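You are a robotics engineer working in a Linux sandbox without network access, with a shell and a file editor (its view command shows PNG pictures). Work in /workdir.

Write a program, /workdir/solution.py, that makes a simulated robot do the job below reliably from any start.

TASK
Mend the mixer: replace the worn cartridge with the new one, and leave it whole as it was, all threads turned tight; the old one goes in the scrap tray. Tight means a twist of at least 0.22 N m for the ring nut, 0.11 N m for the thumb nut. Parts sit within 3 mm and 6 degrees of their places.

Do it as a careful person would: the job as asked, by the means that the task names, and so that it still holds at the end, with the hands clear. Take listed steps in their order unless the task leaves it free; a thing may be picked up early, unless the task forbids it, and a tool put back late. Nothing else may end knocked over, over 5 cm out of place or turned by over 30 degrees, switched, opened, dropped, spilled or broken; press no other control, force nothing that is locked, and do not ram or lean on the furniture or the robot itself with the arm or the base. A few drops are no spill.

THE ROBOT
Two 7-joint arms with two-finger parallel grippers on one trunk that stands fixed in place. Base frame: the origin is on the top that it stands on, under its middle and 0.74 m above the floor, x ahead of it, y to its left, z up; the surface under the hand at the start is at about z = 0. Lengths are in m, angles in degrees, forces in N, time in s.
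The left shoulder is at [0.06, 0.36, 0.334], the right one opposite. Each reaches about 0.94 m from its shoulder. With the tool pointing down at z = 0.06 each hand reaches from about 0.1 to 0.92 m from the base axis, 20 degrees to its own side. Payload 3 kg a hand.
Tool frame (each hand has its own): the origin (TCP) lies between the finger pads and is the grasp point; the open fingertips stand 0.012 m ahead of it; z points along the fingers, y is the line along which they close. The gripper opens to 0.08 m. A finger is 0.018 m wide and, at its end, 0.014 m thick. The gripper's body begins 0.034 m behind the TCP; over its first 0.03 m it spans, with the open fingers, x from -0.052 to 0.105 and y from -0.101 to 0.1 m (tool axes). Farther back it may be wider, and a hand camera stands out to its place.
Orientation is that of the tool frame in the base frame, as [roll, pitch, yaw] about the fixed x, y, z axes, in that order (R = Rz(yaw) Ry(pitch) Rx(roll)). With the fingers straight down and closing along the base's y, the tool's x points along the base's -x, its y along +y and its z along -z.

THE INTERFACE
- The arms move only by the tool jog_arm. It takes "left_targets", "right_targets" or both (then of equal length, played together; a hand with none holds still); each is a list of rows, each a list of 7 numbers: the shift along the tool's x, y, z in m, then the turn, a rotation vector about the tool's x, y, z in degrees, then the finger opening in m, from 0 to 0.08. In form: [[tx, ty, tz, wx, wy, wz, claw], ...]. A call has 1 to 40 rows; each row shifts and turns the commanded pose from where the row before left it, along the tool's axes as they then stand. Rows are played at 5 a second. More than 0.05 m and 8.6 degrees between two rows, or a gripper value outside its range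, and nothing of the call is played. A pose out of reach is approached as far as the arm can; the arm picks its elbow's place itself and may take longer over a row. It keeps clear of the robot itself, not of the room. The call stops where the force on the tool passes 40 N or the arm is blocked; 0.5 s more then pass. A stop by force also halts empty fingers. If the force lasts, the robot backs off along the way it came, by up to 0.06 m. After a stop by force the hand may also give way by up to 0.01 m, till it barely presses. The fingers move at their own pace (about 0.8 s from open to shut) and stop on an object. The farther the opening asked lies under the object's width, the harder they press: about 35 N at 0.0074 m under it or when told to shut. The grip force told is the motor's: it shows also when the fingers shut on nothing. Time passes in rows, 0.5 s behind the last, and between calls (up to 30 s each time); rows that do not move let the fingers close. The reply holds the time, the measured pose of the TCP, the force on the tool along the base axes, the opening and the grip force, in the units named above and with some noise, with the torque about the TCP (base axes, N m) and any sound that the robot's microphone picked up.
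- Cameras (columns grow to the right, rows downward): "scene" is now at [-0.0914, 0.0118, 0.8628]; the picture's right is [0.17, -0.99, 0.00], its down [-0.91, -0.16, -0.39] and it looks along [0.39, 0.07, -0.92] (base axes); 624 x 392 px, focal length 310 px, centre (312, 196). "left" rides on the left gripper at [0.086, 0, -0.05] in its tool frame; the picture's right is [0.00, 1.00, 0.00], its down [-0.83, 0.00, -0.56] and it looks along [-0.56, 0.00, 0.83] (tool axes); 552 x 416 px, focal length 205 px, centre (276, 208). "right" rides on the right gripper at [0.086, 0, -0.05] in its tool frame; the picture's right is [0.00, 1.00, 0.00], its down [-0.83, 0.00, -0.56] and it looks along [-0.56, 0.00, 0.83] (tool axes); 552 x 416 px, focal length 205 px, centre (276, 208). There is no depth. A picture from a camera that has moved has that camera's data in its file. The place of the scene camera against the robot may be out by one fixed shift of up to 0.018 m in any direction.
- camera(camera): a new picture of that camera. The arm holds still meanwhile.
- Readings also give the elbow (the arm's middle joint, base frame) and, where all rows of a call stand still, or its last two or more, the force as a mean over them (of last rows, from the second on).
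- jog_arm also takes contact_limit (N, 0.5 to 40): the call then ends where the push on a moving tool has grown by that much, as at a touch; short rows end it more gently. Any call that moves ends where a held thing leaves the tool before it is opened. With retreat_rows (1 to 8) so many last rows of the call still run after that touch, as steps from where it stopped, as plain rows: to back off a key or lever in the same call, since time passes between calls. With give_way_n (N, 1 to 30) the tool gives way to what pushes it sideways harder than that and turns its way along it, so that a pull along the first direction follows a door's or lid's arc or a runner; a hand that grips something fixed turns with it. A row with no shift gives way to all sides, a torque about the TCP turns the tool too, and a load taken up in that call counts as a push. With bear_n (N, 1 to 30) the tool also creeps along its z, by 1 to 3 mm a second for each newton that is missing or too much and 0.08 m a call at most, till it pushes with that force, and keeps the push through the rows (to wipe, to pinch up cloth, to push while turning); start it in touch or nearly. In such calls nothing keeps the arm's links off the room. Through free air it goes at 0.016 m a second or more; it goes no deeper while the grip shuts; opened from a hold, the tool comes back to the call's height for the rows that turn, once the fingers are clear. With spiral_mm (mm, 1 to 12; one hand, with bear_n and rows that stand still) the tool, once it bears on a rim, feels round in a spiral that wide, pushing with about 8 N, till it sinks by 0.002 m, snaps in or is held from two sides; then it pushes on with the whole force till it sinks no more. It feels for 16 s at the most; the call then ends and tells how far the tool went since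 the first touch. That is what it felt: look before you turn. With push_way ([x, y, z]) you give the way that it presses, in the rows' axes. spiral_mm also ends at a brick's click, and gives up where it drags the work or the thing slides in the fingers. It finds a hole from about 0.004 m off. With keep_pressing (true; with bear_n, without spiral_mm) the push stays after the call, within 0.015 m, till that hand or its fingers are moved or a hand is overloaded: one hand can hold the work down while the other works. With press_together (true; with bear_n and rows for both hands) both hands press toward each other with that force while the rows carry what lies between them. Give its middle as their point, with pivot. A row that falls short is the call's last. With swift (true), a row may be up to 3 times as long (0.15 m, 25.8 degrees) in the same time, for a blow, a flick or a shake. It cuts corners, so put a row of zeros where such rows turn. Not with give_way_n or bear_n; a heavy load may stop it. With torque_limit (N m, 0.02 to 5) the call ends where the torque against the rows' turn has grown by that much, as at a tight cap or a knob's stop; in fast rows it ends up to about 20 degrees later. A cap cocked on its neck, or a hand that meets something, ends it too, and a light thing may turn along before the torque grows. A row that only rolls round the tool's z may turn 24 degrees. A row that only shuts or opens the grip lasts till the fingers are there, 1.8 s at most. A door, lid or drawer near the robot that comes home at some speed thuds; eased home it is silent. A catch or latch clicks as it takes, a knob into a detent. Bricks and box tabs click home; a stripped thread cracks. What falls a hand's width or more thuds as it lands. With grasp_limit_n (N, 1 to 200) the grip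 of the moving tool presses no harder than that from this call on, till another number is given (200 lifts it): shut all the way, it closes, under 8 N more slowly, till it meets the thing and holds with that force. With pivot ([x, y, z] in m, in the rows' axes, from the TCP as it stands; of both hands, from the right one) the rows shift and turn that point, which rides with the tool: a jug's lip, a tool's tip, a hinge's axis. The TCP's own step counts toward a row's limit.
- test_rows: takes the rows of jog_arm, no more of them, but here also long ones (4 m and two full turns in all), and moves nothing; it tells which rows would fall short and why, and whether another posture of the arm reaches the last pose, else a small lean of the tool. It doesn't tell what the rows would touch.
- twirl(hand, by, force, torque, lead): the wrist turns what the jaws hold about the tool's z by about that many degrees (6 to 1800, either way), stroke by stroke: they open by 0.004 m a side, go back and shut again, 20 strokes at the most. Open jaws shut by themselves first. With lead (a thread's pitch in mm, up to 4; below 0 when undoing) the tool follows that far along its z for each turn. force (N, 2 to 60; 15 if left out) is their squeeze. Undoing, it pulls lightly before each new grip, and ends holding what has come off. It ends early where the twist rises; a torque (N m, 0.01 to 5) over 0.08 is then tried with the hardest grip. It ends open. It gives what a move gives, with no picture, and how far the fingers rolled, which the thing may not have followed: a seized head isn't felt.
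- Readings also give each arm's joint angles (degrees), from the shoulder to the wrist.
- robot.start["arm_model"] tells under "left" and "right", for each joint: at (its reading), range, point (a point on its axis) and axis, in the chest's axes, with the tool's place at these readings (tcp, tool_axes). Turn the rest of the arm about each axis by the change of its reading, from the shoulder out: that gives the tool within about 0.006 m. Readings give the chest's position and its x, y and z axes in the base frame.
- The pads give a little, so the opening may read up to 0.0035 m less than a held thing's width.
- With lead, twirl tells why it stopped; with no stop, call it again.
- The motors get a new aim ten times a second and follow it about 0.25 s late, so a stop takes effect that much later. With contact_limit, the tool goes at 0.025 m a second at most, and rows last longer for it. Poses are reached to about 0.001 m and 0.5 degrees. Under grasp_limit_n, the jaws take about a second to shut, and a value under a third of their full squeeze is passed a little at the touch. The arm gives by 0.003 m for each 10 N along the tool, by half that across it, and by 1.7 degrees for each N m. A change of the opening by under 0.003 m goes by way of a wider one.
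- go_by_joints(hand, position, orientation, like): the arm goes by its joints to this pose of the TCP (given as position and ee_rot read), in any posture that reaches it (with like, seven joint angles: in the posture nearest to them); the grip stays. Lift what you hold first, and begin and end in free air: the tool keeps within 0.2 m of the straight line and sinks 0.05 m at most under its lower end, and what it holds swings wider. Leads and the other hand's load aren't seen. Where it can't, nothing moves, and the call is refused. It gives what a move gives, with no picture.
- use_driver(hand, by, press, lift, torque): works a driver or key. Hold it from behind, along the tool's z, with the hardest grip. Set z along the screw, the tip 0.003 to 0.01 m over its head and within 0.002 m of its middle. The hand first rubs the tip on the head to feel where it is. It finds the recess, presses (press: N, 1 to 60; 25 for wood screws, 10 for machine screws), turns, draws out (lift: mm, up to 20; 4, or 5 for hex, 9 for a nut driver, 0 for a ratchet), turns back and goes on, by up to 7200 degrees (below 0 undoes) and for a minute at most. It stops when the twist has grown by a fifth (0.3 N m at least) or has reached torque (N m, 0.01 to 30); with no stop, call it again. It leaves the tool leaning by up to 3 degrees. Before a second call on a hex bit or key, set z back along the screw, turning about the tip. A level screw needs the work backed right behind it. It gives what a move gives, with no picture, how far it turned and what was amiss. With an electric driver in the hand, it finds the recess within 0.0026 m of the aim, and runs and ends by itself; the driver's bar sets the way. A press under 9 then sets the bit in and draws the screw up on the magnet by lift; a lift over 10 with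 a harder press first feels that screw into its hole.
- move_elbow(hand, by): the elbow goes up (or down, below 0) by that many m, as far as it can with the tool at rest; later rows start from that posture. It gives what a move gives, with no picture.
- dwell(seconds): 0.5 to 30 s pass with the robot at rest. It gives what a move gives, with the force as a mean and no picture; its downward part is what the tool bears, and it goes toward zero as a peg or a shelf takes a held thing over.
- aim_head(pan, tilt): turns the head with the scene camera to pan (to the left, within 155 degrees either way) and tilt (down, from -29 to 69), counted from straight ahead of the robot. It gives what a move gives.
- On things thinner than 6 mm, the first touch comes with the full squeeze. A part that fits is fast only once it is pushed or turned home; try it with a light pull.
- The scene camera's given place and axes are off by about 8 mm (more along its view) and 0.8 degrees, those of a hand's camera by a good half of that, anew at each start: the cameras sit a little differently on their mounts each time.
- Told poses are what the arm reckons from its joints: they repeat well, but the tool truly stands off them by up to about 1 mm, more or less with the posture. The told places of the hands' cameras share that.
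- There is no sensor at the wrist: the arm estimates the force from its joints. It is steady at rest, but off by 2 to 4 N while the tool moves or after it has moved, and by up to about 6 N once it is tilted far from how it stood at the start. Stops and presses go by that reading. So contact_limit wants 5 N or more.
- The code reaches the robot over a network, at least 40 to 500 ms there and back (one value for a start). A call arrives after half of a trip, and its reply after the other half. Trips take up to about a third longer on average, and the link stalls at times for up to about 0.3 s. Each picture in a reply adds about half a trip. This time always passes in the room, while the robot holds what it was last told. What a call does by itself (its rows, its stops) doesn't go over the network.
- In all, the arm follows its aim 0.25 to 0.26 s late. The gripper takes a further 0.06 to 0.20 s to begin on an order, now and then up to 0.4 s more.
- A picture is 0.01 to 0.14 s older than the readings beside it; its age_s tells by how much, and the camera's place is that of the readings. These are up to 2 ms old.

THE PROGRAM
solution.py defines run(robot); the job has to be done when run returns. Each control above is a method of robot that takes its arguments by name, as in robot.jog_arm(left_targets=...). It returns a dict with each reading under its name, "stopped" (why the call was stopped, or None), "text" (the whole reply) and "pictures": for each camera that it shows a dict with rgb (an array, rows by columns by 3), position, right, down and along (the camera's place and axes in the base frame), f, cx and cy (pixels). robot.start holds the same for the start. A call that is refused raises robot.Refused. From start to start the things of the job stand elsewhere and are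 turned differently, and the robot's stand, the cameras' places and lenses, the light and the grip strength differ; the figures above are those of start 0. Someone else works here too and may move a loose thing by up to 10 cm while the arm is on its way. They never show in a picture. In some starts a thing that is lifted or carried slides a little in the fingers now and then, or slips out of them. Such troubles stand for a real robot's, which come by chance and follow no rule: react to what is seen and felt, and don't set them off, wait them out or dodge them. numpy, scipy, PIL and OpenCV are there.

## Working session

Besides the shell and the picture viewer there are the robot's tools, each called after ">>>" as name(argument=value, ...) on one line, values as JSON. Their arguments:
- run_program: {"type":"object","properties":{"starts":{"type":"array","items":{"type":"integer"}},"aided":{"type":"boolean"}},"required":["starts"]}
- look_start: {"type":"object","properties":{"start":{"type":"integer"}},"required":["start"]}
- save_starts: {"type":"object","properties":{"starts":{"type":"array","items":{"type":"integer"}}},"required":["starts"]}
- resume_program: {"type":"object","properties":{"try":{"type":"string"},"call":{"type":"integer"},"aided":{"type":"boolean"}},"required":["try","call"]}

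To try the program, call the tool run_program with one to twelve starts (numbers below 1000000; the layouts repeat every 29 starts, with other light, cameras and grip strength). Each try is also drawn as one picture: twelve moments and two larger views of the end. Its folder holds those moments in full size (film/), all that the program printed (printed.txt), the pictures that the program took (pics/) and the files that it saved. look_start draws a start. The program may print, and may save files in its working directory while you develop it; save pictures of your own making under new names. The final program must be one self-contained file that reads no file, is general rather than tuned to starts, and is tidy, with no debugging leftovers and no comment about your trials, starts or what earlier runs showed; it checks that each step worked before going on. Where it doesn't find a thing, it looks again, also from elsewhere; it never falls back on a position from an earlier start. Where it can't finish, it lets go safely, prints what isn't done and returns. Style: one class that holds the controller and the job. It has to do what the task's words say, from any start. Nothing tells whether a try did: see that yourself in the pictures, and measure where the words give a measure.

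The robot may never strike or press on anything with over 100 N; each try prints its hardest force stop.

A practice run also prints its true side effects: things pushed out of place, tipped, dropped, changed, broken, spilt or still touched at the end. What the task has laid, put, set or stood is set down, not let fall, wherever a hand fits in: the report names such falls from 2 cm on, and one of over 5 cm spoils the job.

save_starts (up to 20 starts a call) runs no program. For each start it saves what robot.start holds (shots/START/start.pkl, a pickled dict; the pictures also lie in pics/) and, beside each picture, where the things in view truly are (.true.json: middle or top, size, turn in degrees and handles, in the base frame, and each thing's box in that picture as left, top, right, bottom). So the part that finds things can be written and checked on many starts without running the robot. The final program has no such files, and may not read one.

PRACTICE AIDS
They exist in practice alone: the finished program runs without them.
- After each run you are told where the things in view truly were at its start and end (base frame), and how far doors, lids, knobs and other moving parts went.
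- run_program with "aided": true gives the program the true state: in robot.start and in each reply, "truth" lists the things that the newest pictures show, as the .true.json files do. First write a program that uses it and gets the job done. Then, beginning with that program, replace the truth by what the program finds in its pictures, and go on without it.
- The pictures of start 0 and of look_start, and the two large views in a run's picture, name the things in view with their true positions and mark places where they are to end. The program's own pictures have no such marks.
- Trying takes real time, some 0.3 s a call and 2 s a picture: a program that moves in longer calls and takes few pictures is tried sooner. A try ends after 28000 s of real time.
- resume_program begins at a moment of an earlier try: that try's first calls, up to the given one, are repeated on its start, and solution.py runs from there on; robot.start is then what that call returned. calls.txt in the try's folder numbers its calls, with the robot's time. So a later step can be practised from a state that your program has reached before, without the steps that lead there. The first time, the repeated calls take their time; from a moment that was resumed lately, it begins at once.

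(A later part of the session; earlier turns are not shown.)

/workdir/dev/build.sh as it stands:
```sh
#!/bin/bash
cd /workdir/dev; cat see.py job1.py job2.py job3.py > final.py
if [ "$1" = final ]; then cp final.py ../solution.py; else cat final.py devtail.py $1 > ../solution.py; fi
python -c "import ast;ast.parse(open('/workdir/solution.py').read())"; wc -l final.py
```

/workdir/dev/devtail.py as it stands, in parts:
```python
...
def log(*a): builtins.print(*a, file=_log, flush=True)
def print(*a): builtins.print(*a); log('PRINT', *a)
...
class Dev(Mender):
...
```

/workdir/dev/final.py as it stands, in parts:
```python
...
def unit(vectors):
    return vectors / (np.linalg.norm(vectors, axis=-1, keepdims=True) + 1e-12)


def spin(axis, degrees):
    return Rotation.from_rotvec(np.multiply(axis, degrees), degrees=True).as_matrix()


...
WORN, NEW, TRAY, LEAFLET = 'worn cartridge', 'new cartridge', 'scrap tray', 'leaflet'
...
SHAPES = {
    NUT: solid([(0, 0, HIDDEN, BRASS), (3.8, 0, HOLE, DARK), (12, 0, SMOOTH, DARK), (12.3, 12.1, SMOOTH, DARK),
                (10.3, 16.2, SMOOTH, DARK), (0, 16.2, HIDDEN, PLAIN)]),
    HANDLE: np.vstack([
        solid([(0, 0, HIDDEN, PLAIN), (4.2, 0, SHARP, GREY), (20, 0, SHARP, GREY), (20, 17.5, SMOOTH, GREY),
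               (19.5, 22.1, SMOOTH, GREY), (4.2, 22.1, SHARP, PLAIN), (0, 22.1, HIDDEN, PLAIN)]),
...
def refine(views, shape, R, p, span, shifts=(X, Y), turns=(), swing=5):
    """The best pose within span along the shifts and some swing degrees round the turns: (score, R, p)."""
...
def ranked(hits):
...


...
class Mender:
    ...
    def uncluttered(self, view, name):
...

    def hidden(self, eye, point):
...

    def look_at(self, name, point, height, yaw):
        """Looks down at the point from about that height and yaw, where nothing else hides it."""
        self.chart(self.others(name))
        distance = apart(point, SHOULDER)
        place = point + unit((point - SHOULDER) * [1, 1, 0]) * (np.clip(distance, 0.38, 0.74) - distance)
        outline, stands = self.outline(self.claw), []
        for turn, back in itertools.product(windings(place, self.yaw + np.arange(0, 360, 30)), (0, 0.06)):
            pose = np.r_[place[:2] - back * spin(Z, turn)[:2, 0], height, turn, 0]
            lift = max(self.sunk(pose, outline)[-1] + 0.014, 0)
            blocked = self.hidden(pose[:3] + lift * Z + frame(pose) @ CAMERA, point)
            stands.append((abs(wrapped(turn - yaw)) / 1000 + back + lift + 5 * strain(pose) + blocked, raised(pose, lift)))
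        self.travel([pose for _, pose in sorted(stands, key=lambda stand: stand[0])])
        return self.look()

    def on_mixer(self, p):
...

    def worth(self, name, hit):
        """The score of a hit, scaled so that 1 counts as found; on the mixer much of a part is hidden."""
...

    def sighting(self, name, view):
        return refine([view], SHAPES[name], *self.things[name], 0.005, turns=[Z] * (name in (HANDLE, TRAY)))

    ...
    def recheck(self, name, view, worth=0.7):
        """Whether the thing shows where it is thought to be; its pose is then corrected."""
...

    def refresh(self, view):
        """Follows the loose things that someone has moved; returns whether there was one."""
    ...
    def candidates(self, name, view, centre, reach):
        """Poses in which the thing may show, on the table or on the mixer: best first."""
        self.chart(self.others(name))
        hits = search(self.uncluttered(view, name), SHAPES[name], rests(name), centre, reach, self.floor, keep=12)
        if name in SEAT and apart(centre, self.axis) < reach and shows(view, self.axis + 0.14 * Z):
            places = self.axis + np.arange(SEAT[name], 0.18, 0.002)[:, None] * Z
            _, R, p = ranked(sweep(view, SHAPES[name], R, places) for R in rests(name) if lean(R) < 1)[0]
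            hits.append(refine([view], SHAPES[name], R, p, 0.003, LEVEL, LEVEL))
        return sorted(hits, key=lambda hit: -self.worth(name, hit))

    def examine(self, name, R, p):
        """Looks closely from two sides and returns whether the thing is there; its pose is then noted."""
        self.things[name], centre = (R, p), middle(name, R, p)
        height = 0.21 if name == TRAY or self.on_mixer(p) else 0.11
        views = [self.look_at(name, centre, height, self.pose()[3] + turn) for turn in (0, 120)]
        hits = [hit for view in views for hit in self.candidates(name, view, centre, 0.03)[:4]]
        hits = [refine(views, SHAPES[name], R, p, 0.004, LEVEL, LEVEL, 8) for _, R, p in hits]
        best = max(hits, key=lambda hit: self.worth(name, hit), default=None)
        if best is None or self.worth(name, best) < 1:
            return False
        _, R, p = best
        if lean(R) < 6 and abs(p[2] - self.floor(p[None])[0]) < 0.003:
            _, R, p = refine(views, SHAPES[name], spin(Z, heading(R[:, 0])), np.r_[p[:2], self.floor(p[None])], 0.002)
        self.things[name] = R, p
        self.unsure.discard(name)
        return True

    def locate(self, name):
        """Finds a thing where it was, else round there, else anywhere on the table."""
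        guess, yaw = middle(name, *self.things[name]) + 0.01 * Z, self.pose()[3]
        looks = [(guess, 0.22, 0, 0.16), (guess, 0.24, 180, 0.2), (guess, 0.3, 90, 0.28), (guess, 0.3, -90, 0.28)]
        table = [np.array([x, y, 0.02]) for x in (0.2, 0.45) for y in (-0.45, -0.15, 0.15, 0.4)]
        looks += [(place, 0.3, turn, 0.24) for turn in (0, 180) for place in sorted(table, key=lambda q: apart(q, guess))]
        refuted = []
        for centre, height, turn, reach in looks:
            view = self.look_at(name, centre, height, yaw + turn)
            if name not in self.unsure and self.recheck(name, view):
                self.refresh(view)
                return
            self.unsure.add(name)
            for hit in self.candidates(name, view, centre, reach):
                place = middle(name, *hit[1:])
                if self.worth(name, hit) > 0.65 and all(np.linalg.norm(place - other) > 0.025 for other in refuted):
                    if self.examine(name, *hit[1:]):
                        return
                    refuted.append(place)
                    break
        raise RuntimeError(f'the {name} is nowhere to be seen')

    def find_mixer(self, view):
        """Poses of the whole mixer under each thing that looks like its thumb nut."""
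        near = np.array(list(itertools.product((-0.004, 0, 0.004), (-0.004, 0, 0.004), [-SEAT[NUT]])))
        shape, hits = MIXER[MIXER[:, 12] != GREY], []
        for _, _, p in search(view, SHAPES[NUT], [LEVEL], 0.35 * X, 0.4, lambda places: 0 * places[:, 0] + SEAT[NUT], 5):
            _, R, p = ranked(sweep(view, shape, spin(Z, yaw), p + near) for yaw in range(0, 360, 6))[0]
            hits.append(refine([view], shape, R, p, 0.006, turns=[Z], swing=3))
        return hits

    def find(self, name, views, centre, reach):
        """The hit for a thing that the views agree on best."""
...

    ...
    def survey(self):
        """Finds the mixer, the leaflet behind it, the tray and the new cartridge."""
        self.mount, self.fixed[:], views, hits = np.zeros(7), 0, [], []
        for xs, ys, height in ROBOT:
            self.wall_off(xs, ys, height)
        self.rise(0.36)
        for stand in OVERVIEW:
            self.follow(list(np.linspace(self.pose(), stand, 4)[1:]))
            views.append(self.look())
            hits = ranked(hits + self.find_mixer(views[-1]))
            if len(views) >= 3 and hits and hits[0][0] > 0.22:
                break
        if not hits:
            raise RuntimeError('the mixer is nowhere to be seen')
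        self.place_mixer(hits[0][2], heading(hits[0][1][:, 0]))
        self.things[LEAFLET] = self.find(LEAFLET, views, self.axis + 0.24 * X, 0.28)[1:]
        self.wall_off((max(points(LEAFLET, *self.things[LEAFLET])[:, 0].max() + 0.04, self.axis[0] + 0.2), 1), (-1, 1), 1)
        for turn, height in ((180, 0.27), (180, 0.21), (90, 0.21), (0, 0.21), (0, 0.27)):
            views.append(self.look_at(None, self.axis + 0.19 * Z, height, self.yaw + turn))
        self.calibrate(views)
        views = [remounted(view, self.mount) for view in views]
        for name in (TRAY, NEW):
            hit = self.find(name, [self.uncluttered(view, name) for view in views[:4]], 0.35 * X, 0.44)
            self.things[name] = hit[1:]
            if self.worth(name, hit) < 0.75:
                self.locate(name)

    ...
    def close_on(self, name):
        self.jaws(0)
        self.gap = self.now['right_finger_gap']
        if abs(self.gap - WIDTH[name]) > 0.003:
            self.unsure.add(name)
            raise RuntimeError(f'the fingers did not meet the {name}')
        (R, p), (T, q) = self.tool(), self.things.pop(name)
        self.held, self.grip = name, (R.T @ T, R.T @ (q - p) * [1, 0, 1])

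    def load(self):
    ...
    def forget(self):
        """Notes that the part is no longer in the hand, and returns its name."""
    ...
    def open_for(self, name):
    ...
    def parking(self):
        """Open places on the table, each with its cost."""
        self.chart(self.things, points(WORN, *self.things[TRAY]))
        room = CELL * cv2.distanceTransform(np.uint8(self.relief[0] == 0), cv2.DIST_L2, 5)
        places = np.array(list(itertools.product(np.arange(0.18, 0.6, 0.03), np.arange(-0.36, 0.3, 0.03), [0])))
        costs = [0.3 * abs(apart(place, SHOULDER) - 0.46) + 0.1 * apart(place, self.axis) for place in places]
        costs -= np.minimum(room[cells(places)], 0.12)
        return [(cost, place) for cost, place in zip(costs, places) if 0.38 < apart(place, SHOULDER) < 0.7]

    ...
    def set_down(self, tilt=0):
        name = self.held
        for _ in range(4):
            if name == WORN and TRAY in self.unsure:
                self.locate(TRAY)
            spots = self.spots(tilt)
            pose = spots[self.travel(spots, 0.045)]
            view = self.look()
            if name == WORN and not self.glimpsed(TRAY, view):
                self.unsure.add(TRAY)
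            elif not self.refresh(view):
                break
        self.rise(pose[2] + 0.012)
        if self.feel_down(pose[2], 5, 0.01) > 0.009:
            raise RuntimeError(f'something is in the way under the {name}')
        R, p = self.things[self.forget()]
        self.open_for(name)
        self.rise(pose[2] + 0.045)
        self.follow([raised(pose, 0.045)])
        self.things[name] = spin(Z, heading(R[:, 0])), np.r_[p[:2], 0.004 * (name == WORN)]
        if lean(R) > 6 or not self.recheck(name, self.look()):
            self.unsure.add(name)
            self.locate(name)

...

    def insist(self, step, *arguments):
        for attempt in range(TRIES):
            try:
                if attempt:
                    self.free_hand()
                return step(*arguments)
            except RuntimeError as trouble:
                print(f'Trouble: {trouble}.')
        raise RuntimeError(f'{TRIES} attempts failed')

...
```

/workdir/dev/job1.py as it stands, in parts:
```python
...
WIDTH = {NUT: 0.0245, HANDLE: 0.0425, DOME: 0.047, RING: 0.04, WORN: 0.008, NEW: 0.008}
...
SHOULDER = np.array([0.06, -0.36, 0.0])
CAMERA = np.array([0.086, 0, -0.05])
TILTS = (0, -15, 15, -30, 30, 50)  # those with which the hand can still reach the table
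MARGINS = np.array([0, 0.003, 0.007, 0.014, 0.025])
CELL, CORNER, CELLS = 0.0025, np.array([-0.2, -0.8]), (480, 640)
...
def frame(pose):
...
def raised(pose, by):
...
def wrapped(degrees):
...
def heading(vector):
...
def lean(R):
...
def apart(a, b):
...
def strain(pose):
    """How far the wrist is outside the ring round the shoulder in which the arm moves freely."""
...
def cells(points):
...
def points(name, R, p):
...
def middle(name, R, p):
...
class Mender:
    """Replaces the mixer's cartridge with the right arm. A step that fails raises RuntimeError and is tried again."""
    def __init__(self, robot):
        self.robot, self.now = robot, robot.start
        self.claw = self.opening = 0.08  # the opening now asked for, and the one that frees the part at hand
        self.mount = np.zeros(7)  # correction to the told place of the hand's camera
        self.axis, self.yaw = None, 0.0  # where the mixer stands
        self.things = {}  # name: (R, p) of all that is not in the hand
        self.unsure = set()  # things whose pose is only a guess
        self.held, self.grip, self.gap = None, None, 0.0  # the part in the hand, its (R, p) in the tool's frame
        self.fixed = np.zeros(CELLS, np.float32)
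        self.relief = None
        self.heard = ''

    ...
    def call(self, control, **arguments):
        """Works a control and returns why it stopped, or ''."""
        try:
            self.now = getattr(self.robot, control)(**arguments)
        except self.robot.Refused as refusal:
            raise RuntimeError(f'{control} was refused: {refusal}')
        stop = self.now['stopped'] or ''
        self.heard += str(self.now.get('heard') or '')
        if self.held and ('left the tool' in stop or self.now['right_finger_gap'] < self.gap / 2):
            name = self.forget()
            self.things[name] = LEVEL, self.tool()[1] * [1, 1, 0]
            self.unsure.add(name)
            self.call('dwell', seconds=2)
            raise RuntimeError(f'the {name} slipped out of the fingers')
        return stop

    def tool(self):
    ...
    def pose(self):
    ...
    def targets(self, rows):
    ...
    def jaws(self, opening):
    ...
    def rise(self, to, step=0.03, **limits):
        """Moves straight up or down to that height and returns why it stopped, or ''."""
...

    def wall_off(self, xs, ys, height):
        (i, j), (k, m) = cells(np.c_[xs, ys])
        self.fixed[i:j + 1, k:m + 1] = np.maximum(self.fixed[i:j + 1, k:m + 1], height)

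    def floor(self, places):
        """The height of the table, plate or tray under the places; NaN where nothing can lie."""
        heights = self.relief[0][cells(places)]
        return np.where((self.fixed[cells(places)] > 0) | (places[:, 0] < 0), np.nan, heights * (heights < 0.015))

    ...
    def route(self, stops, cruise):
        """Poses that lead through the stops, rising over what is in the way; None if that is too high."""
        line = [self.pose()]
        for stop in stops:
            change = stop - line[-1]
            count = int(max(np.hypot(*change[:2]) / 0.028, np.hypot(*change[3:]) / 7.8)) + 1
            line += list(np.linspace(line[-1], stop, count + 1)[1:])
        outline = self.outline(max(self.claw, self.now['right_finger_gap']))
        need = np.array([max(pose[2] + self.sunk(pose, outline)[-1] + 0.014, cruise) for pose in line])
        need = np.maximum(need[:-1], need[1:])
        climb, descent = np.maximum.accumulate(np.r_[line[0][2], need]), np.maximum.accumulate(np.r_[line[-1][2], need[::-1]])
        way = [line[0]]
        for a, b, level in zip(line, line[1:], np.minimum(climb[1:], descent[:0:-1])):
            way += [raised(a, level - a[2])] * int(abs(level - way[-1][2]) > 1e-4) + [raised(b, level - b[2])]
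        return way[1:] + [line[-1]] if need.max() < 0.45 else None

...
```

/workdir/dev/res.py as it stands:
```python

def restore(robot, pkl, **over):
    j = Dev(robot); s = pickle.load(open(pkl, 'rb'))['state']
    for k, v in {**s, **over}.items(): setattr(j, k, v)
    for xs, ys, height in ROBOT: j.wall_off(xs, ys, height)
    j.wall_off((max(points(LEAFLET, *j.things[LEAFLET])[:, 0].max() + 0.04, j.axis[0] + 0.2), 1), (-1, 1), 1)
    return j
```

View /workdir/pics/m1.png

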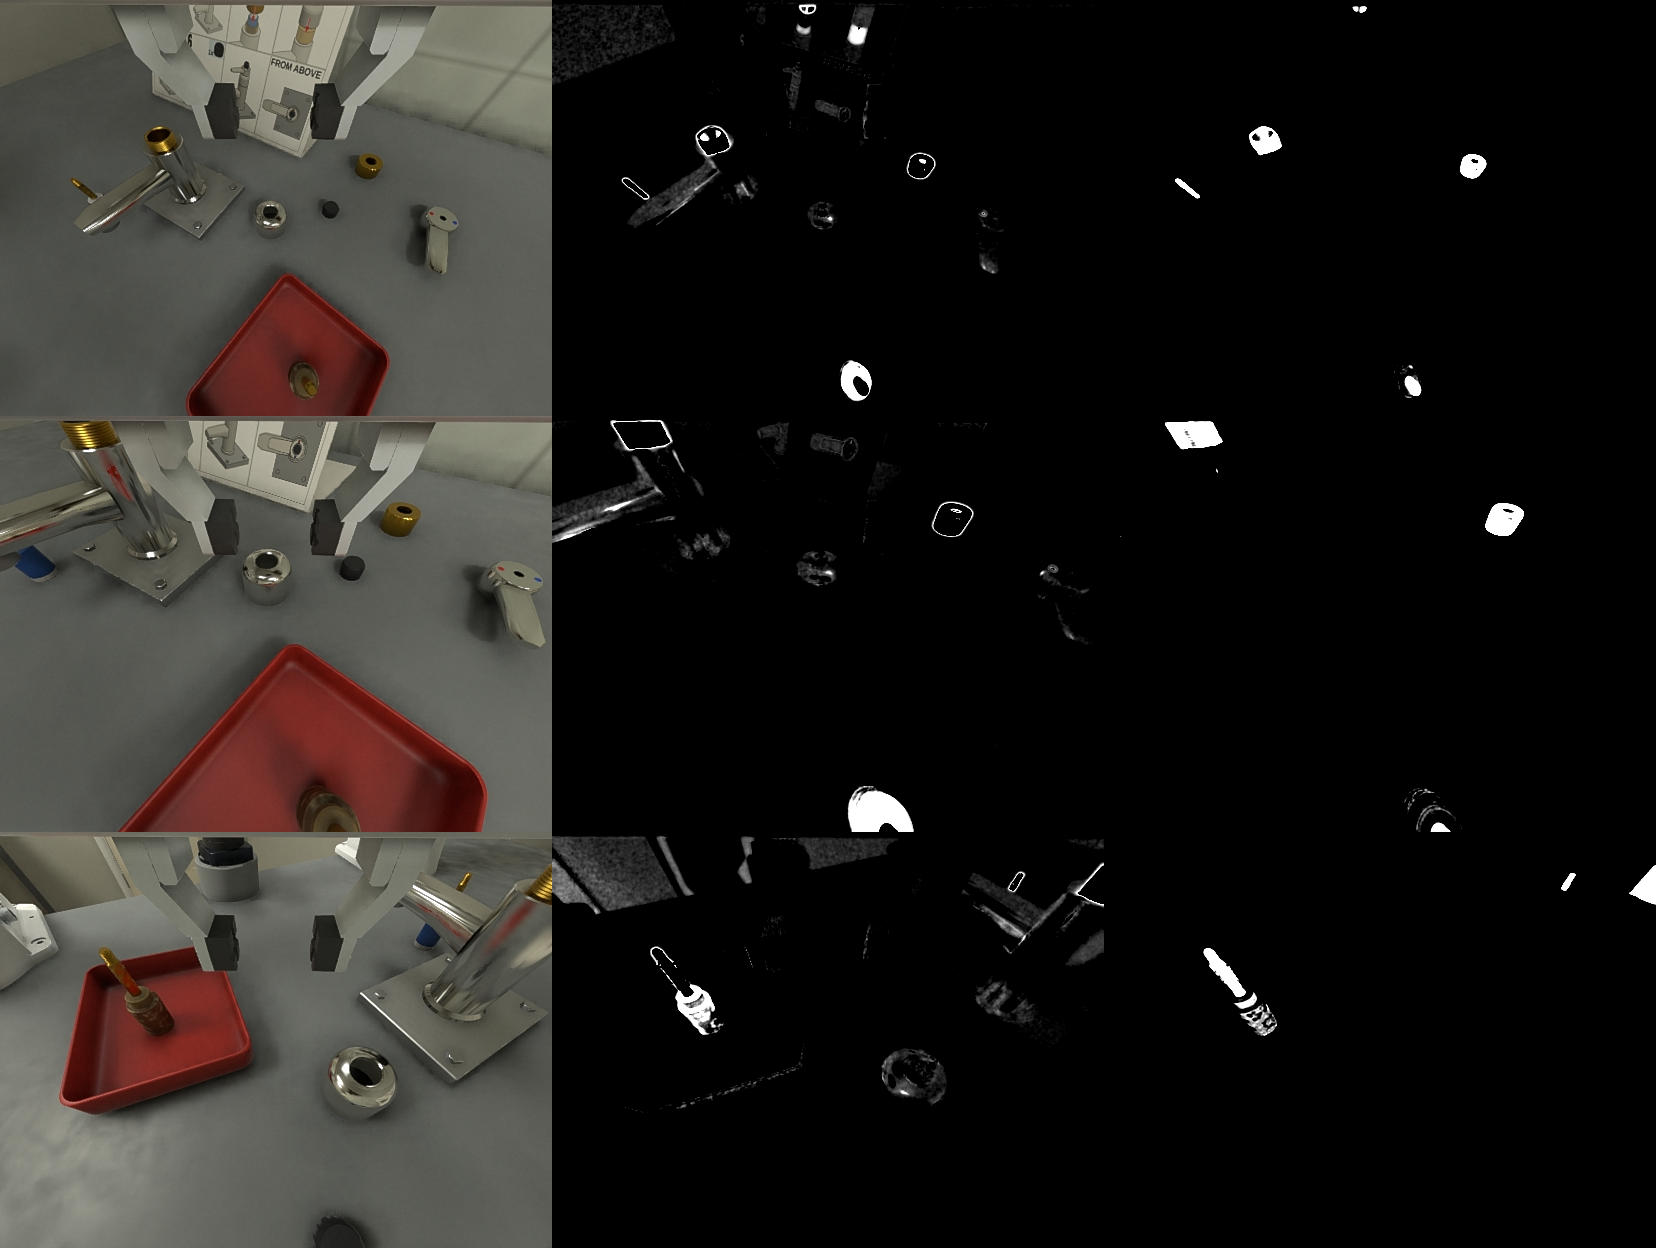

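```bash
cd /workdir/dev; python - <<'E'
def sub(f, pairs):
    s=open(f).read()
    for a,b in pairs:
        assert s.count(a)==1,(f,a,s.count(a))
        s=s.replace(a,b)
    open(f,'w').write(s)
sub('job1.py',[
("CAMERA = np.array([0.086, 0, -0.05])\n","CAMERA, GAZE = np.array([[0.086, 0, -0.05], [-0.56, 0, 0.83]])\nWALL = 0.42  # the wall stands so far behind the mixer\n"),
("""        self.unsure = set()  # things whose pose is only a guess
""","""        self.unsure = set()  # things whose pose is only a guess
        self.misses = []  # places where the thing now sought was looked or felt for in vain
"""),
("""    def wall_off(self, xs, ys, height):
        (i, j), (k, m) = cells(np.c_[xs, ys])
        self.fixed[i:j + 1, k:m + 1] = np.maximum(self.fixed[i:j + 1, k:m + 1], height)
""","""    def wall_off(self, xs, ys, height, R=LEVEL, p=(0, 0, 0)):
        ground = np.dstack(np.meshgrid(np.arange(*xs, CELL / 2), np.arange(*ys, CELL / 2), [0])).reshape(-1, 3)
        np.maximum.at(self.fixed, cells(ground @ R.T + p), height)
"""),
("(places[:, 0] < 0), np.nan","(places[:, 0] < -0.1), np.nan"),
("""        need = np.maximum(need[:-1], need[1:])
""","""        need[0] = min(need[0], 0.35)
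        need = np.maximum(need[:-1], need[1:])
"""),
])
sub('job2.py',[
("""            blocked = self.hidden(pose[:3] + lift * Z + frame(pose) @ CAMERA, point)
            stands.append((abs(wrapped(turn - yaw)) / 1000 + back + lift + 5 * strain(pose) + blocked, raised(pose, lift)))
""","""            eye = pose[:3] + lift * Z + frame(pose) @ CAMERA
            askew = max(0.9 - unit(point - eye) @ frame(pose) @ GAZE, 0)
            cost = abs(wrapped(turn - yaw)) / 1000 + back + lift + 5 * strain(pose) + 3 * askew + self.hidden(eye, point)
            stands.append((cost, raised(pose, lift)))
"""),
("""        return sorted(hits, key=lambda hit: -self.worth(name, hit))
""","""        return sorted(hits, key=lambda hit: -self.promise(name, hit))
"""),
("""    def sighting(self""","""    def promise(self, name, hit):
        \"\"\"The worth of a hit, less for each time that the thing was missed there.\"\"\"
        return self.worth(name, hit) * 0.75 ** sum(apart(middle(name, *hit[1:]), place) < 0.02 for place in self.misses)

    def miss(self, name):
        self.unsure.add(name)
        self.misses.append(middle(name, *self.things[name]))

    def sighting(self"""),
("""        self.wall_off((max(points(LEAFLET, *self.things[LEAFLET])[:, 0].max() + 0.04, self.axis[0] + 0.2), 1), (-1, 1), 1)
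""",""),
("""        for name in (TRAY, NEW):
""","""        self.things[LEAFLET] = self.find(LEAFLET, views, middle(LEAFLET, *self.things[LEAFLET]), 0.04)[1:]
        self.wall_off((0.045, 0.3), (-0.22, 0.22), 0.27, *self.things[LEAFLET])
        self.wall_off((self.axis[0] + WALL, 1), (-0.8, 0.8), 1)
        for name in (TRAY, NEW):
"""),
])
s=open('job2.py').read()
a=s.index("    def examine("); b=s.index("    def find_mixer(")
s=s[:a]+'''    def examine(self, name, R, p):
        """Looks closely and returns whether two views agree that the thing is there; its pose is then noted."""
        self.things[name], centre, mounted = (R, p), middle(name, R, p), self.on_mixer(p)
        views, hits = [], []
        for turn in (0, 120, 120):
            view = self.look_at(name, centre, 0.21 if name == TRAY or mounted else 0.11, self.pose()[3] + turn)
            hits += self.candidates(name, view, centre, 0.03)[:4]
            views.append(view if mounted else self.uncluttered(view, name))
            fits = [refine([other, views[-1]], SHAPES[name], *hit[1:], 0.004, LEVEL, LEVEL, 8)
                    for other in views[:-1] for hit in hits]
            fits = [fit for fit in fits if self.worth(name, fit) > 1]
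            if fits:
                break
        else:
            self.miss(name)
            return False
        _, R, p = ranked(fits)[0]
        if lean(R) < 6 and abs(p[2] - self.floor(p[None])[0]) < 0.003:
            _, R, p = refine(views, SHAPES[name], spin(Z, heading(R[:, 0])), np.r_[p[:2], self.floor(p[None])], 0.002)
        self.things[name] = R, p
        self.unsure.discard(name)
        return True

    def locate(self, name):
        """Finds a thing where it was, else round there, else anywhere on the table."""
        guess, yaw = middle(name, *self.things[name]) + 0.01 * Z, self.pose()[3]
        looks = [(guess, 0.22, 0, 0.16), (guess, 0.26, 180, 0.24)]
        table = [np.array([x, y, 0.02]) for x in (0.12, 0.38, 0.62) for y in (-0.5, -0.2, 0.1, 0.4)]
        looks += [(place, 0.3, turn, 0.22) for turn in (0, 150) for place in sorted(table, key=lambda q: apart(q, guess))]
        for centre, height, turn, reach in looks:
            view = self.look_at(name, centre, height, yaw + turn)
            if name not in self.unsure and self.recheck(name, view):
                self.refresh(view)
                return
            self.unsure.add(name)
            hits = self.candidates(name, view, centre, reach)
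            if hits and self.promise(name, hits[0]) > 0.65 and self.examine(name, *hits[0][1:]):
                return
        self.misses = []
        raise RuntimeError(f'the {name} is nowhere to be seen')

'''+s[b:]
open('job2.py','w').write(s)
sub('job3.py',[
("""        if abs(self.gap - WIDTH[name]) > 0.003:
            self.unsure.add(name)
""","""        if abs(self.gap - WIDTH[name]) > 0.003:
            self.miss(name)
"""),
("""        self.held, self.grip = name, (R.T @ T, R.T @ (q - p) * [1, 0, 1])
""","""        self.held, self.grip, self.misses = name, (R.T @ T, R.T @ (q - p) * [1, 0, 1]), []
"""),
("""            self.unsure.add(name)
            raise RuntimeError(f'the {name} is no longer where it was')""","""            self.miss(name)
            raise RuntimeError(f'the {name} is no longer where it was')"""),
("0.1 * apart(place, self.axis)","0.25 * apart(place, self.axis)"),
("np.minimum(room[cells(places)], 0.12)","np.minimum(room[cells(places)], 0.1)"),
("""        R, p = self.things[self.forget()]
        self.open_for(name)
""","""        R, p = self.things[self.forget()]
        self.rise(self.tool()[1][2] + 0.001)
        self.open_for(name)
"""),
("""    def insist(self, step, *arguments):
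""","""    def insist(self, step, *arguments):
        self.misses = []
"""),
])
s=open('res.py').read()
s=s[:s.index("    j.wall_off((max(")]+"""    j.wall_off((0.045, 0.3), (-0.22, 0.22), 0.27, *j.things[LEAFLET]); j.wall_off((j.axis[0] + WALL, 1), (-0.8, 0.8), 1)
    return j
"""
open('res.py','w').write(s)
E
cat > x1.py <<'E'

import random
_rows = Dev.rows
class Drop(Dev):
    """Dev only: lets parts fall during carries."""
    chance = 0.4; dropped = None
    def __init__(self, robot):
        super().__init__(robot); self.rng = random.Random(int(robot.start['pictures']['scene']['rgb'].sum())); self.count = {}; self.armed = False
    def follow(self, way):
        if self.held and self.armed and len(way) > 3 and self.count.get(self.held, 0) < 1 and self.rng.random() < self.chance:
            self.count[self.held] = self.count.get(self.held, 0) + 1
            rows = self.rows(way)[:38]; k = self.rng.randrange(max(len(rows) - 3, 1)); T = self.targets(rows[:k + 5] + [np.zeros(6)] * 2)
            for t in T[k:k + 3]: t[6] = min(self.gap + 0.012, 0.08)
            log('DROP', self.held, 'row', k, 'of', len(rows)); print('DROP', self.held)
            self.call('jog_arm', right_targets=T); self.jaws(0)
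        return super().follow(way)
    def take_off(self, name):
        self.armed = True
        return super().take_off(name)
def run(robot):
    j = Drop(robot)
    try: j.run()
    except Exception: print(traceback.format_exc())
    print('t', j.now['time_s'], 'pictures', j.n, 'lowest elbow', j.elbow, 'cpu %.0f' % time.process_time())
E
./build.sh x1.py; python - <<'E'
import sys; sys.path.insert(0,'/workdir/dev')
import final as F, numpy as np, time
class Rb: start={}
j=F.Mender(Rb); t=time.time()
for a in F.ROBOT: j.wall_off(*a)
j.wall_off((0.7,1),(-0.8,0.8),1); j.wall_off((0.045,0.3),(-0.22,0.22),0.27,F.spin(F.Z,10),np.array([0.55,0.1,0])); print(time.time()-t, (j.fixed>0).mean(), np.unique(j.fixed))
E
```

```text
1042 final.py
0.08575940132141113 0.33693359375 [0.   0.14 0.15 0.27 1.  ]
```

>>> run_program(starts=[1,2,4,6,7,9,10,11,13,14,17,22], aided=true)

```text
start 1: the program ran to its end; ended at 1221 s after 506 calls; force stops 0; side effects: none; picture: runs/037_start1/film.png
truly, at the start (base frame, m): new cartridge middle [0.315, 0.185, 0.04], turned 5.0 degrees; dome cover middle [0.372, 0.08, 0.123], turned -90.0 degrees; mixer handle middle [0.339, 0.08, 0.156], turned -90.0 degrees; thumb nut middle [0.372, 0.08, 0.174], turned -90.0 degrees; scrap top [0.407, -0.203, 0.004], turned 179.0 degrees; leaflet middle [0.538, 0.189, 0.133], turned -83.0 degrees; scrap tray middle [0.407, -0.203, 0.014], turned 179.0 degrees
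truly, at the end (base frame, m): new cartridge middle [0.372, 0.08, 0.133], turned -65.0 degrees; dome cover middle [0.372, 0.08, 0.123], turned -100.0 degrees; mixer handle middle [0.278, 0.135, 0.017], turned -61.0 degrees; thumb nut middle [0.352, -0.055, 0.009], turned -137.0 degrees; worn cartridge middle [0.41, -0.202, 0.044], turned -90.0 degrees; scrap top [0.407, -0.203, 0.004], turned 179.0 degrees; leaflet middle [0.538, 0.189, 0.133], turned -83.0 degrees; scrap tray middle [0.407, -0.203, 0.014], turned 179.0 degrees
DROP thumb nut
Trouble: the thumb nut slipped out of the fingers.
DROP handle
Trouble: the handle slipped out of the fingers.
DROP dome cover
Trouble: the dome cover slipped out of the fingers.
Trouble: the hand finds no way there.
Trouble: the hand finds no way there.
Trouble: the hand finds no way there.
Trouble: the hand finds no way there.
Trouble: the hand finds no way there.
Trouble: the hand finds no way there.
Giving up: 6 attempts failed. Not done: fit the handle; fit the thumb nut; leave the worn cartridge in the tray.
t 1220.6 pictures 81 lowest elbow (0.3581, 0.2989, -0.1389) cpu 240

start 2: the program ran to its end; ended at 980 s after 314 calls; force stops 0; side effects: none; picture: runs/037_start2/film.png
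truly, at the start (base frame, m): new cartridge middle [0.283, 0.123, 0.04], turned 86.0 degrees; dome cover middle [0.322, 0.23, 0.123], turned -90.0 degrees; mixer handle middle [0.289, 0.23, 0.156], turned -90.0 degrees; thumb nut middle [0.322, 0.23, 0.174], turned -90.0 degrees; scrap top [0.182, -0.03, 0.004], turned -47.0 degrees; leaflet middle [0.541, 0.289, 0.133], turned -84.0 degrees
truly, at the end (base frame, m): new cartridge middle [0.226, 0.185, 0.013], turned -95.0 degrees; ring nut middle [0.512, -0.029, 0.012], turned -150.0 degrees; dome cover middle [0.332, 0.031, 0.018], turned 0.0 degrees; mixer handle middle [0.417, -0.121, 0.013], turned -90.0 degrees; thumb nut middle [0.389, -0.029, 0.009], turned 125.0 degrees; worn cartridge middle [0.184, -0.031, 0.044], turned -94.0 degrees; scrap top [0.182, -0.03, 0.004], turned -47.0 degrees; leaflet middle [0.541, 0.289, 0.133], turned -84.0 degrees; scrap tray middle [0.182, -0.03, 0.014], turned -47.0 degrees
DROP thumb nut
Trouble: the thumb nut slipped out of the fingers.
Trouble: the thumb nut does not come off its thread.
DROP worn cartridge
Trouble: the worn cartridge slipped out of the fingers.
DROP new cartridge
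Trouble: the new cartridge slipped out of the fingers.
Trouble: the hand finds no way there.
Trouble: the hand finds no way there.
Trouble: the hand finds no way there.
Trouble: the hand finds no way there.
Trouble: the hand finds no way there.
Giving up: 6 attempts failed. Not done: fit the new cartridge; fit the ring nut; fit the dome cover; fit the handle; fit the thumb nut; leave the worn cartridge in the tray.
t 979.7 pictures 38 lowest elbow (0.5129, 0.2911, -0.214) cpu 51

start 4: the program ran to its end; ended at 422 s after 184 calls; force stops 0; side effects: none; picture: runs/037_start4/film.png
truly, at the start (base frame, m): new cartridge middle [0.219, 0.066, 0.04], turned 121.0 degrees; dome cover middle [0.322, 0.18, 0.123], turned -90.0 degrees; mixer handle middle [0.289, 0.18, 0.156], turned -90.0 degrees; thumb nut middle [0.322, 0.18, 0.174], turned -90.0 degrees; scrap top [0.334, -0.072, 0.004], turned -86.0 degrees; leaflet middle [0.569, 0.089, 0.133], turned -80.0 degrees
truly, at the end (base frame, m): new cartridge middle [0.219, 0.066, 0.04], turned 121.0 degrees; ring nut middle [0.322, 0.18, 0.12], turned -90.0 degrees; dome cover middle [0.372, -0.077, 0.028], turned -6.0 degrees; mixer handle middle [0.48, -0.256, 0.013], turned -60.0 degrees; thumb nut middle [0.374, 0.027, 0.009], turned 162.0 degrees; worn cartridge middle [0.322, 0.18, 0.133], turned -90.0 degrees; scrap top [0.334, -0.072, 0.004], turned -86.0 degrees; leaflet middle [0.569, 0.089, 0.133], turned -80.0 degrees; scrap tray middle [0.334, -0.072, 0.014], turned -86.0 degrees
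DROP dome cover
Trouble: the dome cover slipped out of the fingers.
Trouble: the hand finds no way there.
Trouble: the hand finds no way there.
Trouble: the hand finds no way there.
Trouble: the hand finds no way there.
Trouble: the hand finds no way there.
Giving up: 6 attempts failed. Not done: take off the dome cover; take off the ring nut; take off the worn cartridge; fit the new cartridge; fit the ring nut; fit the dome cover; fit the handle; fit the thumb nut; leave the worn cartridge in the tray.
t 421.9 pictures 31 lowest elbow (0.545, 0.2719, -0.229) cpu 67

start 6: the program ran to its end; ended at 895 s after 392 calls; force stops 0; side effects: mx worn was dropped, not set down; picture: runs/037_start6/film.png
truly, at the start (base frame, m): new cartridge middle [0.285, 0.158, 0.04], turned -177.0 degrees; dome cover middle [0.372, 0.08, 0.123], turned -90.0 degrees; mixer handle middle [0.339, 0.08, 0.156], turned -90.0 degrees; thumb nut middle [0.372, 0.08, 0.174], turned -90.0 degrees; scrap top [0.251, -0.168, 0.004], turned -99.0 degrees; leaflet middle [0.645, 0.169, 0.133], turned -93.0 degrees
truly, at the end (base frame, m): new cartridge middle [0.285, 0.158, 0.04], turned -177.0 degrees; ring nut middle [0.51, -0.3, 0.012], turned -91.0 degrees; dome cover middle [0.21, 0.0, 0.018], turned -30.0 degrees; mixer handle middle [0.448, -0.181, 0.013], turned -90.0 degrees; thumb nut middle [0.421, -0.089, 0.009], turned -59.0 degrees; worn cartridge middle [0.514, 0.15, 0.013], turned -118.0 degrees; scrap top [0.251, -0.168, 0.004], turned -99.0 degrees; leaflet middle [0.645, 0.169, 0.133], turned -93.0 degrees; scrap tray middle [0.251, -0.168, 0.014], turned -99.0 degrees
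DROP worn cartridge
Trouble: the worn cartridge slipped out of the fingers.
Trouble: the hand finds no way there.
Trouble: the hand finds no way there.
Trouble: the hand finds no way there.
Trouble: the hand finds no way there.
Trouble: the hand finds no way there.
Giving up: 6 attempts failed. Not done: take off the worn cartridge; fit the new cartridge; fit the ring nut; fit the dome cover; fit the handle; fit the thumb nut; leave the worn cartridge in the tray.
t 894.9 pictures 72 lowest elbow (0.4939, 0.1842, -0.1041) cpu 99

start 7: the program ran to its end; ended at 430 s after 181 calls; force stops 0; side effects: none; picture: runs/037_start7/film.png
truly, at the start (base frame, m): new cartridge middle [0.439, -0.051, 0.04], turned 99.0 degrees; dome cover middle [0.372, 0.08, 0.123], turned -90.0 degrees; mixer handle middle [0.339, 0.08, 0.156], turned -90.0 degrees; thumb nut middle [0.372, 0.08, 0.174], turned -90.0 degrees; scrap top [0.267, -0.088, 0.004], turned -123.0 degrees; leaflet middle [0.634, -0.009, 0.133], turned -82.0 degrees
truly, at the end (base frame, m): new cartridge middle [0.439, -0.051, 0.04], turned 99.0 degrees; ring nut middle [0.372, 0.08, 0.12], turned -90.0 degrees; dome cover middle [0.407, -0.028, 0.018], turned -90.0 degrees; mixer handle middle [0.236, 0.24, 0.013], turned -90.0 degrees; thumb nut middle [0.421, -0.149, 0.009], turned -58.0 degrees; worn cartridge middle [0.372, 0.08, 0.133], turned -90.0 degrees; scrap top [0.267, -0.088, 0.004], turned -123.0 degrees; leaflet middle [0.634, -0.009, 0.133], turned -82.0 degrees; scrap tray middle [0.267, -0.088, 0.014], turned -123.0 degrees
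DROP dome cover
Trouble: the dome cover slipped out of the fingers.
Trouble: the hand did not arrive: it fell short.
Trouble: the hand finds no way there.
Trouble: the hand finds no way there.
Trouble: the hand finds no way there.
Trouble: the hand finds no way there.
Giving up: 6 attempts failed. Not done: take off the dome cover; take off the ring nut; take off the worn cartridge; fit the new cartridge; fit the ring nut; fit the dome cover; fit the handle; fit the thumb nut; leave the worn cartridge in the tray.
t 430.4 pictures 29 lowest elbow (0.4859, 0.244, -0.137) cpu 63

start 9: the program ran to its end; ended at 949 s after 405 calls; force stops 0; side effects: mx worn was dropped, not set down; picture: runs/037_start9/film.png
truly, at the start (base frame, m): new cartridge middle [0.181, 0.039, 0.04], turned 35.0 degrees; dome cover middle [0.322, 0.13, 0.123], turned -90.0 degrees; mixer handle middle [0.289, 0.13, 0.156], turned -90.0 degrees; thumb nut middle [0.322, 0.13, 0.174], turned -90.0 degrees; scrap top [0.425, -0.103, 0.004], turned -100.0 degrees; leaflet middle [0.571, 0.266, 0.133], turned -84.0 degrees; scrap tray middle [0.425, -0.103, 0.014], turned -100.0 degrees
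truly, at the end (base frame, m): new cartridge middle [0.181, 0.039, 0.04], turned 35.0 degrees; ring nut middle [0.57, -0.181, 0.012], turned -91.0 degrees; dome cover middle [0.304, -0.098, 0.018], turned -97.0 degrees; mixer handle middle [0.477, -0.269, 0.013], turned -90.0 degrees; thumb nut middle [0.283, 0.015, 0.009], turned 122.0 degrees; worn cartridge middle [0.097, -0.153, 0.013], turned 46.0 degrees; scrap top [0.425, -0.103, 0.004], turned -100.0 degrees; leaflet middle [0.571, 0.266, 0.133], turned -84.0 degrees; scrap tray middle [0.425, -0.103, 0.014], turned -100.0 degrees
DROP thumb nut
Trouble: the thumb nut slipped out of the fingers.
DROP worn cartridge
Trouble: the worn cartridge slipped out of the fingers.
Trouble: the hand finds no way there.
Trouble: the hand finds no way there.
Trouble: the hand finds no way there.
Trouble: the hand finds no way there.
Trouble: the hand finds no way there.
Giving up: 6 attempts failed. Not done: take off the worn cartridge; fit the new cartridge; fit the ring nut; fit the dome cover; fit the handle; fit the thumb nut; leave the worn cartridge in the tray.
t 949.3 pictures 75 lowest elbow (0.387, -0.214, -0.529) cpu 113

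start 10: the program ran to its end; ended at 574 s after 236 calls; force stops 0; side effects: none; picture: runs/037_start10/film.png
truly, at the start (base frame, m): new cartridge middle [0.364, -0.004, 0.04], turned -109.0 degrees; dome cover middle [0.372, 0.18, 0.123], turned -90.0 degrees; mixer handle middle [0.339, 0.18, 0.156], turned -90.0 degrees; thumb nut middle [0.372, 0.18, 0.174], turned -90.0 degrees; scrap top [0.237, -0.111, 0.004], turned -75.0 degrees; leaflet middle [0.597, 0.243, 0.133], turned -92.0 degrees
truly, at the end (base frame, m): new cartridge middle [0.334, 0.144, 0.025], turned -97.0 degrees; ring nut middle [0.481, -0.21, 0.012], turned -90.0 degrees; dome cover middle [0.449, -0.09, 0.018], turned -90.0 degrees; mixer handle middle [0.265, 0.109, 0.013], turned 50.0 degrees; thumb nut middle [0.18, 0.091, 0.009], turned -89.0 degrees; worn cartridge middle [0.269, 0.051, 0.013], turned -163.0 degrees; scrap top [0.237, -0.111, 0.004], turned -75.0 degrees; leaflet middle [0.597, 0.243, 0.133], turned -92.0 degrees
DROP handle
Trouble: the handle slipped out of the fingers.
DROP worn cartridge
Trouble: the worn cartridge slipped out of the fingers.
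DROP new cartridge
Trouble: the new cartridge slipped out of the fingers.
Trouble: the hand finds no way there.
Trouble: the hand finds no way there.
Trouble: the hand finds no way there.
Trouble: the hand finds no way there.
Trouble: the hand finds no way there.
Giving up: 6 attempts failed. Not done: fit the new cartridge; fit the ring nut; fit the dome cover; fit the handle; fit the thumb nut; leave the worn cartridge in the tray.
t 574.0 pictures 30 lowest elbow (0.4949, 0.0018, -0.0821) cpu 56

start 11: the program ran to its end; ended at 756 s after 321 calls; force stops 0; side effects: none; picture: runs/037_start11/film.png
truly, at the start (base frame, m): new cartridge middle [0.334, -0.001, 0.04], turned 127.0 degrees; dome cover middle [0.322, 0.18, 0.123], turned -90.0 degrees; mixer handle middle [0.289, 0.18, 0.156], turned -90.0 degrees; thumb nut middle [0.322, 0.18, 0.174], turned -90.0 degrees; scrap top [0.303, -0.16, 0.004], turned -59.0 degrees; leaflet middle [0.573, 0.154, 0.133], turned -100.0 degrees
truly, at the end (base frame, m): new cartridge middle [0.323, 0.18, 0.133], turned 128.0 degrees; ring nut middle [0.322, 0.18, 0.119], turned -107.0 degrees; dome cover middle [0.035, 0.244, 0.018], turned -17.0 degrees; mixer handle middle [0.454, -0.093, 0.013], turned -99.0 degrees; thumb nut middle [0.209, 0.031, 0.009], turned -57.0 degrees; worn cartridge middle [0.318, -0.153, 0.044], turned -90.0 degrees; scrap top [0.302, -0.161, 0.004], turned -60.0 degrees; leaflet middle [0.573, 0.154, 0.133], turned -100.0 degrees
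DROP handle
Trouble: the handle slipped out of the fingers.
DROP dome cover
Trouble: the dome cover slipped out of the fingers.
Trouble: the hand finds no way there.
Trouble: the hand finds no way there.
Trouble: the hand finds no way there.
Trouble: the hand finds no way there.
Trouble: the hand finds no way there.
Giving up: 6 attempts failed. Not done: fit the dome cover; fit the handle; fit the thumb nut; leave the worn cartridge in the tray.
t 756.0 pictures 38 lowest elbow (0.5261, -0.0131, -0.1059) cpu 61

start 13: the program ran to its end; ended at 633 s after 252 calls; force stops 0; side effects: mx worn was dropped, not set down; picture: runs/037_start13/film.png
truly, at the start (base frame, m): new cartridge middle [0.197, 0.091, 0.04], turned -84.0 degrees; dome cover middle [0.322, 0.23, 0.123], turned -90.0 degrees; mixer handle middle [0.289, 0.23, 0.156], turned -90.0 degrees; thumb nut middle [0.322, 0.23, 0.174], turned -90.0 degrees; scrap top [0.352, -0.011, 0.004], turned 167.0 degrees; leaflet middle [0.562, 0.349, 0.133], turned -93.0 degrees; scrap tray middle [0.352, -0.011, 0.014], turned 167.0 degrees
truly, at the end (base frame, m): new cartridge middle [0.322, 0.23, 0.134], turned -114.0 degrees; ring nut middle [0.137, 0.273, 0.02], turned 146.0 degrees; dome cover middle [0.209, -0.003, 0.018], turned 0.0 degrees; mixer handle middle [0.493, -0.059, 0.013], turned -30.0 degrees; thumb nut middle [0.481, -0.151, 0.009], turned -59.0 degrees; worn cartridge middle [0.309, 0.088, 0.013], turned -76.0 degrees; scrap tray middle [0.352, -0.012, 0.014], turned 167.0 degrees
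DROP worn cartridge
Trouble: the worn cartridge slipped out of the fingers.
DROP ring nut
Trouble: the ring nut slipped out of the fingers.
Trouble: the hand finds no way there.
Trouble: the hand finds no way there.
Trouble: the hand finds no way there.
Trouble: the hand finds no way there.
Trouble: the hand finds no way there.
Giving up: 6 attempts failed. Not done: fit the ring nut; fit the dome cover; fit the handle; fit the thumb nut; leave the worn cartridge in the tray.
Trouble: the hand finds no way there.
t 633.3 pictures 33 lowest elbow (0.487, 0.0741, -0.072) cpu 49

start 14: the program ran to its end; ended at 1926 s after 1256 calls; force stops 1, the hardest at 40 N; side effects: none; picture: runs/037_start14/film.png
truly, at the start (base frame, m): new cartridge middle [0.362, 0.006, 0.04], turned 154.0 degrees; dome cover middle [0.322, 0.13, 0.123], turned -90.0 degrees; mixer handle middle [0.289, 0.13, 0.156], turned -90.0 degrees; thumb nut middle [0.322, 0.13, 0.174], turned -90.0 degrees; scrap top [0.414, -0.147, 0.004], turned -95.0 degrees; scrap tray middle [0.414, -0.147, 0.014], turned -95.0 degrees; leaflet middle [0.565, 0.237, 0.133], turned -94.0 degrees
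truly, at the end (base frame, m): new cartridge middle [0.322, 0.13, 0.133], turned 94.0 degrees; dome cover middle [0.322, 0.13, 0.123], turned -84.0 degrees; mixer handle middle [0.289, 0.13, 0.156], turned -90.0 degrees; worn cartridge middle [0.469, 0.016, 0.013], turned -113.0 degrees; scrap top [0.415, -0.149, 0.004], turned -94.0 degrees; leaflet middle [0.565, 0.237, 0.133], turned -94.0 degrees; scrap tray middle [0.415, -0.149, 0.014], turned -94.0 degrees
DROP ring nut
Trouble: the ring nut slipped out of the fingers.
DROP worn cartridge
Trouble: the worn cartridge slipped out of the fingers.
DROP handle
Trouble: the handle slipped out of the fingers.
Trouble: the handle does not stay upright.
Trouble: the handle does not stay upright.
Trouble: the handle slipped out of the fingers.
DROP thumb nut
Trouble: the thumb nut slipped out of the fingers.
Trouble: the hand finds no way there.
Trouble: the hand finds no way there.
Trouble: the hand finds no way there.
Trouble: the hand finds no way there.
Trouble: the hand finds no way there.
Giving up: 6 attempts failed. Not done: fit the thumb nut; leave the worn cartridge in the tray.
t 1926.3 pictures 159 lowest elbow (0.3769, -0.2139, -0.5329) cpu 320

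start 17: the program ran to its end; ended at 1199 s after 434 calls; force stops 1, the hardest at 40 N; side effects: none; picture: runs/037_start17/film.png
truly, at the start (base frame, m): new cartridge middle [0.222, -0.006, 0.04], turned 119.0 degrees; dome cover middle [0.372, 0.18, 0.123], turned -90.0 degrees; mixer handle middle [0.339, 0.18, 0.156], turned -90.0 degrees; thumb nut middle [0.372, 0.18, 0.174], turned -90.0 degrees; scrap top [0.427, -0.19, 0.004], turned -113.0 degrees; leaflet middle [0.621, 0.31, 0.133], turned -77.0 degrees; scrap tray middle [0.427, -0.19, 0.014], turned -113.0 degrees
truly, at the end (base frame, m): new cartridge middle [0.372, 0.18, 0.133], turned 120.0 degrees; dome cover middle [0.372, 0.179, 0.123], turned -94.0 degrees; mixer handle middle [0.339, 0.181, 0.156], turned -91.0 degrees; thumb nut middle [0.372, 0.18, 0.174], turned -53.0 degrees; worn cartridge middle [0.43, -0.19, 0.044], turned -90.0 degrees; scrap top [0.427, -0.19, 0.004], turned -113.0 degrees; leaflet middle [0.621, 0.31, 0.133], turned -77.0 degrees
DROP handle
Trouble: the handle slipped out of the fingers.
DROP dome cover
Trouble: the dome cover slipped out of the fingers.
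The mixer is mended.
t 1198.5 pictures 59 lowest elbow (0.4419, 0.074, -0.052) cpu 137

start 22: the program ran to its end; ended at 674 s after 275 calls; force stops 0; side effects: none; picture: runs/037_start22/film.png
truly, at the start (base frame, m): new cartridge middle [0.241, -0.083, 0.04], turned -13.0 degrees; dome cover middle [0.372, 0.08, 0.123], turned -90.0 degrees; mixer handle middle [0.339, 0.08, 0.156], turned -90.0 degrees; thumb nut middle [0.372, 0.08, 0.174], turned -90.0 degrees; scrap top [0.43, -0.105, 0.004], turned -14.0 degrees; leaflet middle [0.647, 0.063, 0.133], turned -84.0 degrees; scrap tray middle [0.43, -0.105, 0.014], turned -14.0 degrees
truly, at the end (base frame, m): new cartridge middle [0.302, 0.044, 0.013], turned 4.0 degrees; ring nut middle [0.246, 0.356, 0.02], turned -158.0 degrees; dome cover middle [0.467, 0.094, 0.024], turned -6.0 degrees; mixer handle middle [0.277, 0.101, 0.011], turned 160.0 degrees; thumb nut middle [0.511, -0.3, 0.009], turned -89.0 degrees; worn cartridge middle [0.419, -0.066, 0.044], turned -91.0 degrees; scrap top [0.43, -0.105, 0.004], turned -14.0 degrees; leaflet middle [0.647, 0.063, 0.133], turned -84.0 degrees; scrap tray middle [0.43, -0.105, 0.014], turned -14.0 degrees
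DROP handle
Trouble: the handle slipped out of the fingers.
DROP dome cover
Trouble: the dome cover slipped out of the fingers.
DROP ring nut
Trouble: the ring nut slipped out of the fingers.
DROP worn cartridge
Trouble: the worn cartridge slipped out of the fingers.
DROP new cartridge
Trouble: the new cartridge slipped out of the fingers.
Trouble: the hand finds no way there.
Trouble: the hand finds no way there.
Trouble: the hand finds no way there.
Trouble: the hand finds no way there.
Trouble: the hand finds no way there.
Giving up: 6 attempts failed. Not done: fit the new cartridge; fit the ring nut; fit the dome cover; fit the handle; fit the thumb nut; leave the worn cartridge in the tray.
t 673.7 pictures 42 lowest elbow (0.4428, 0.2321, -0.105) cpu 82
```

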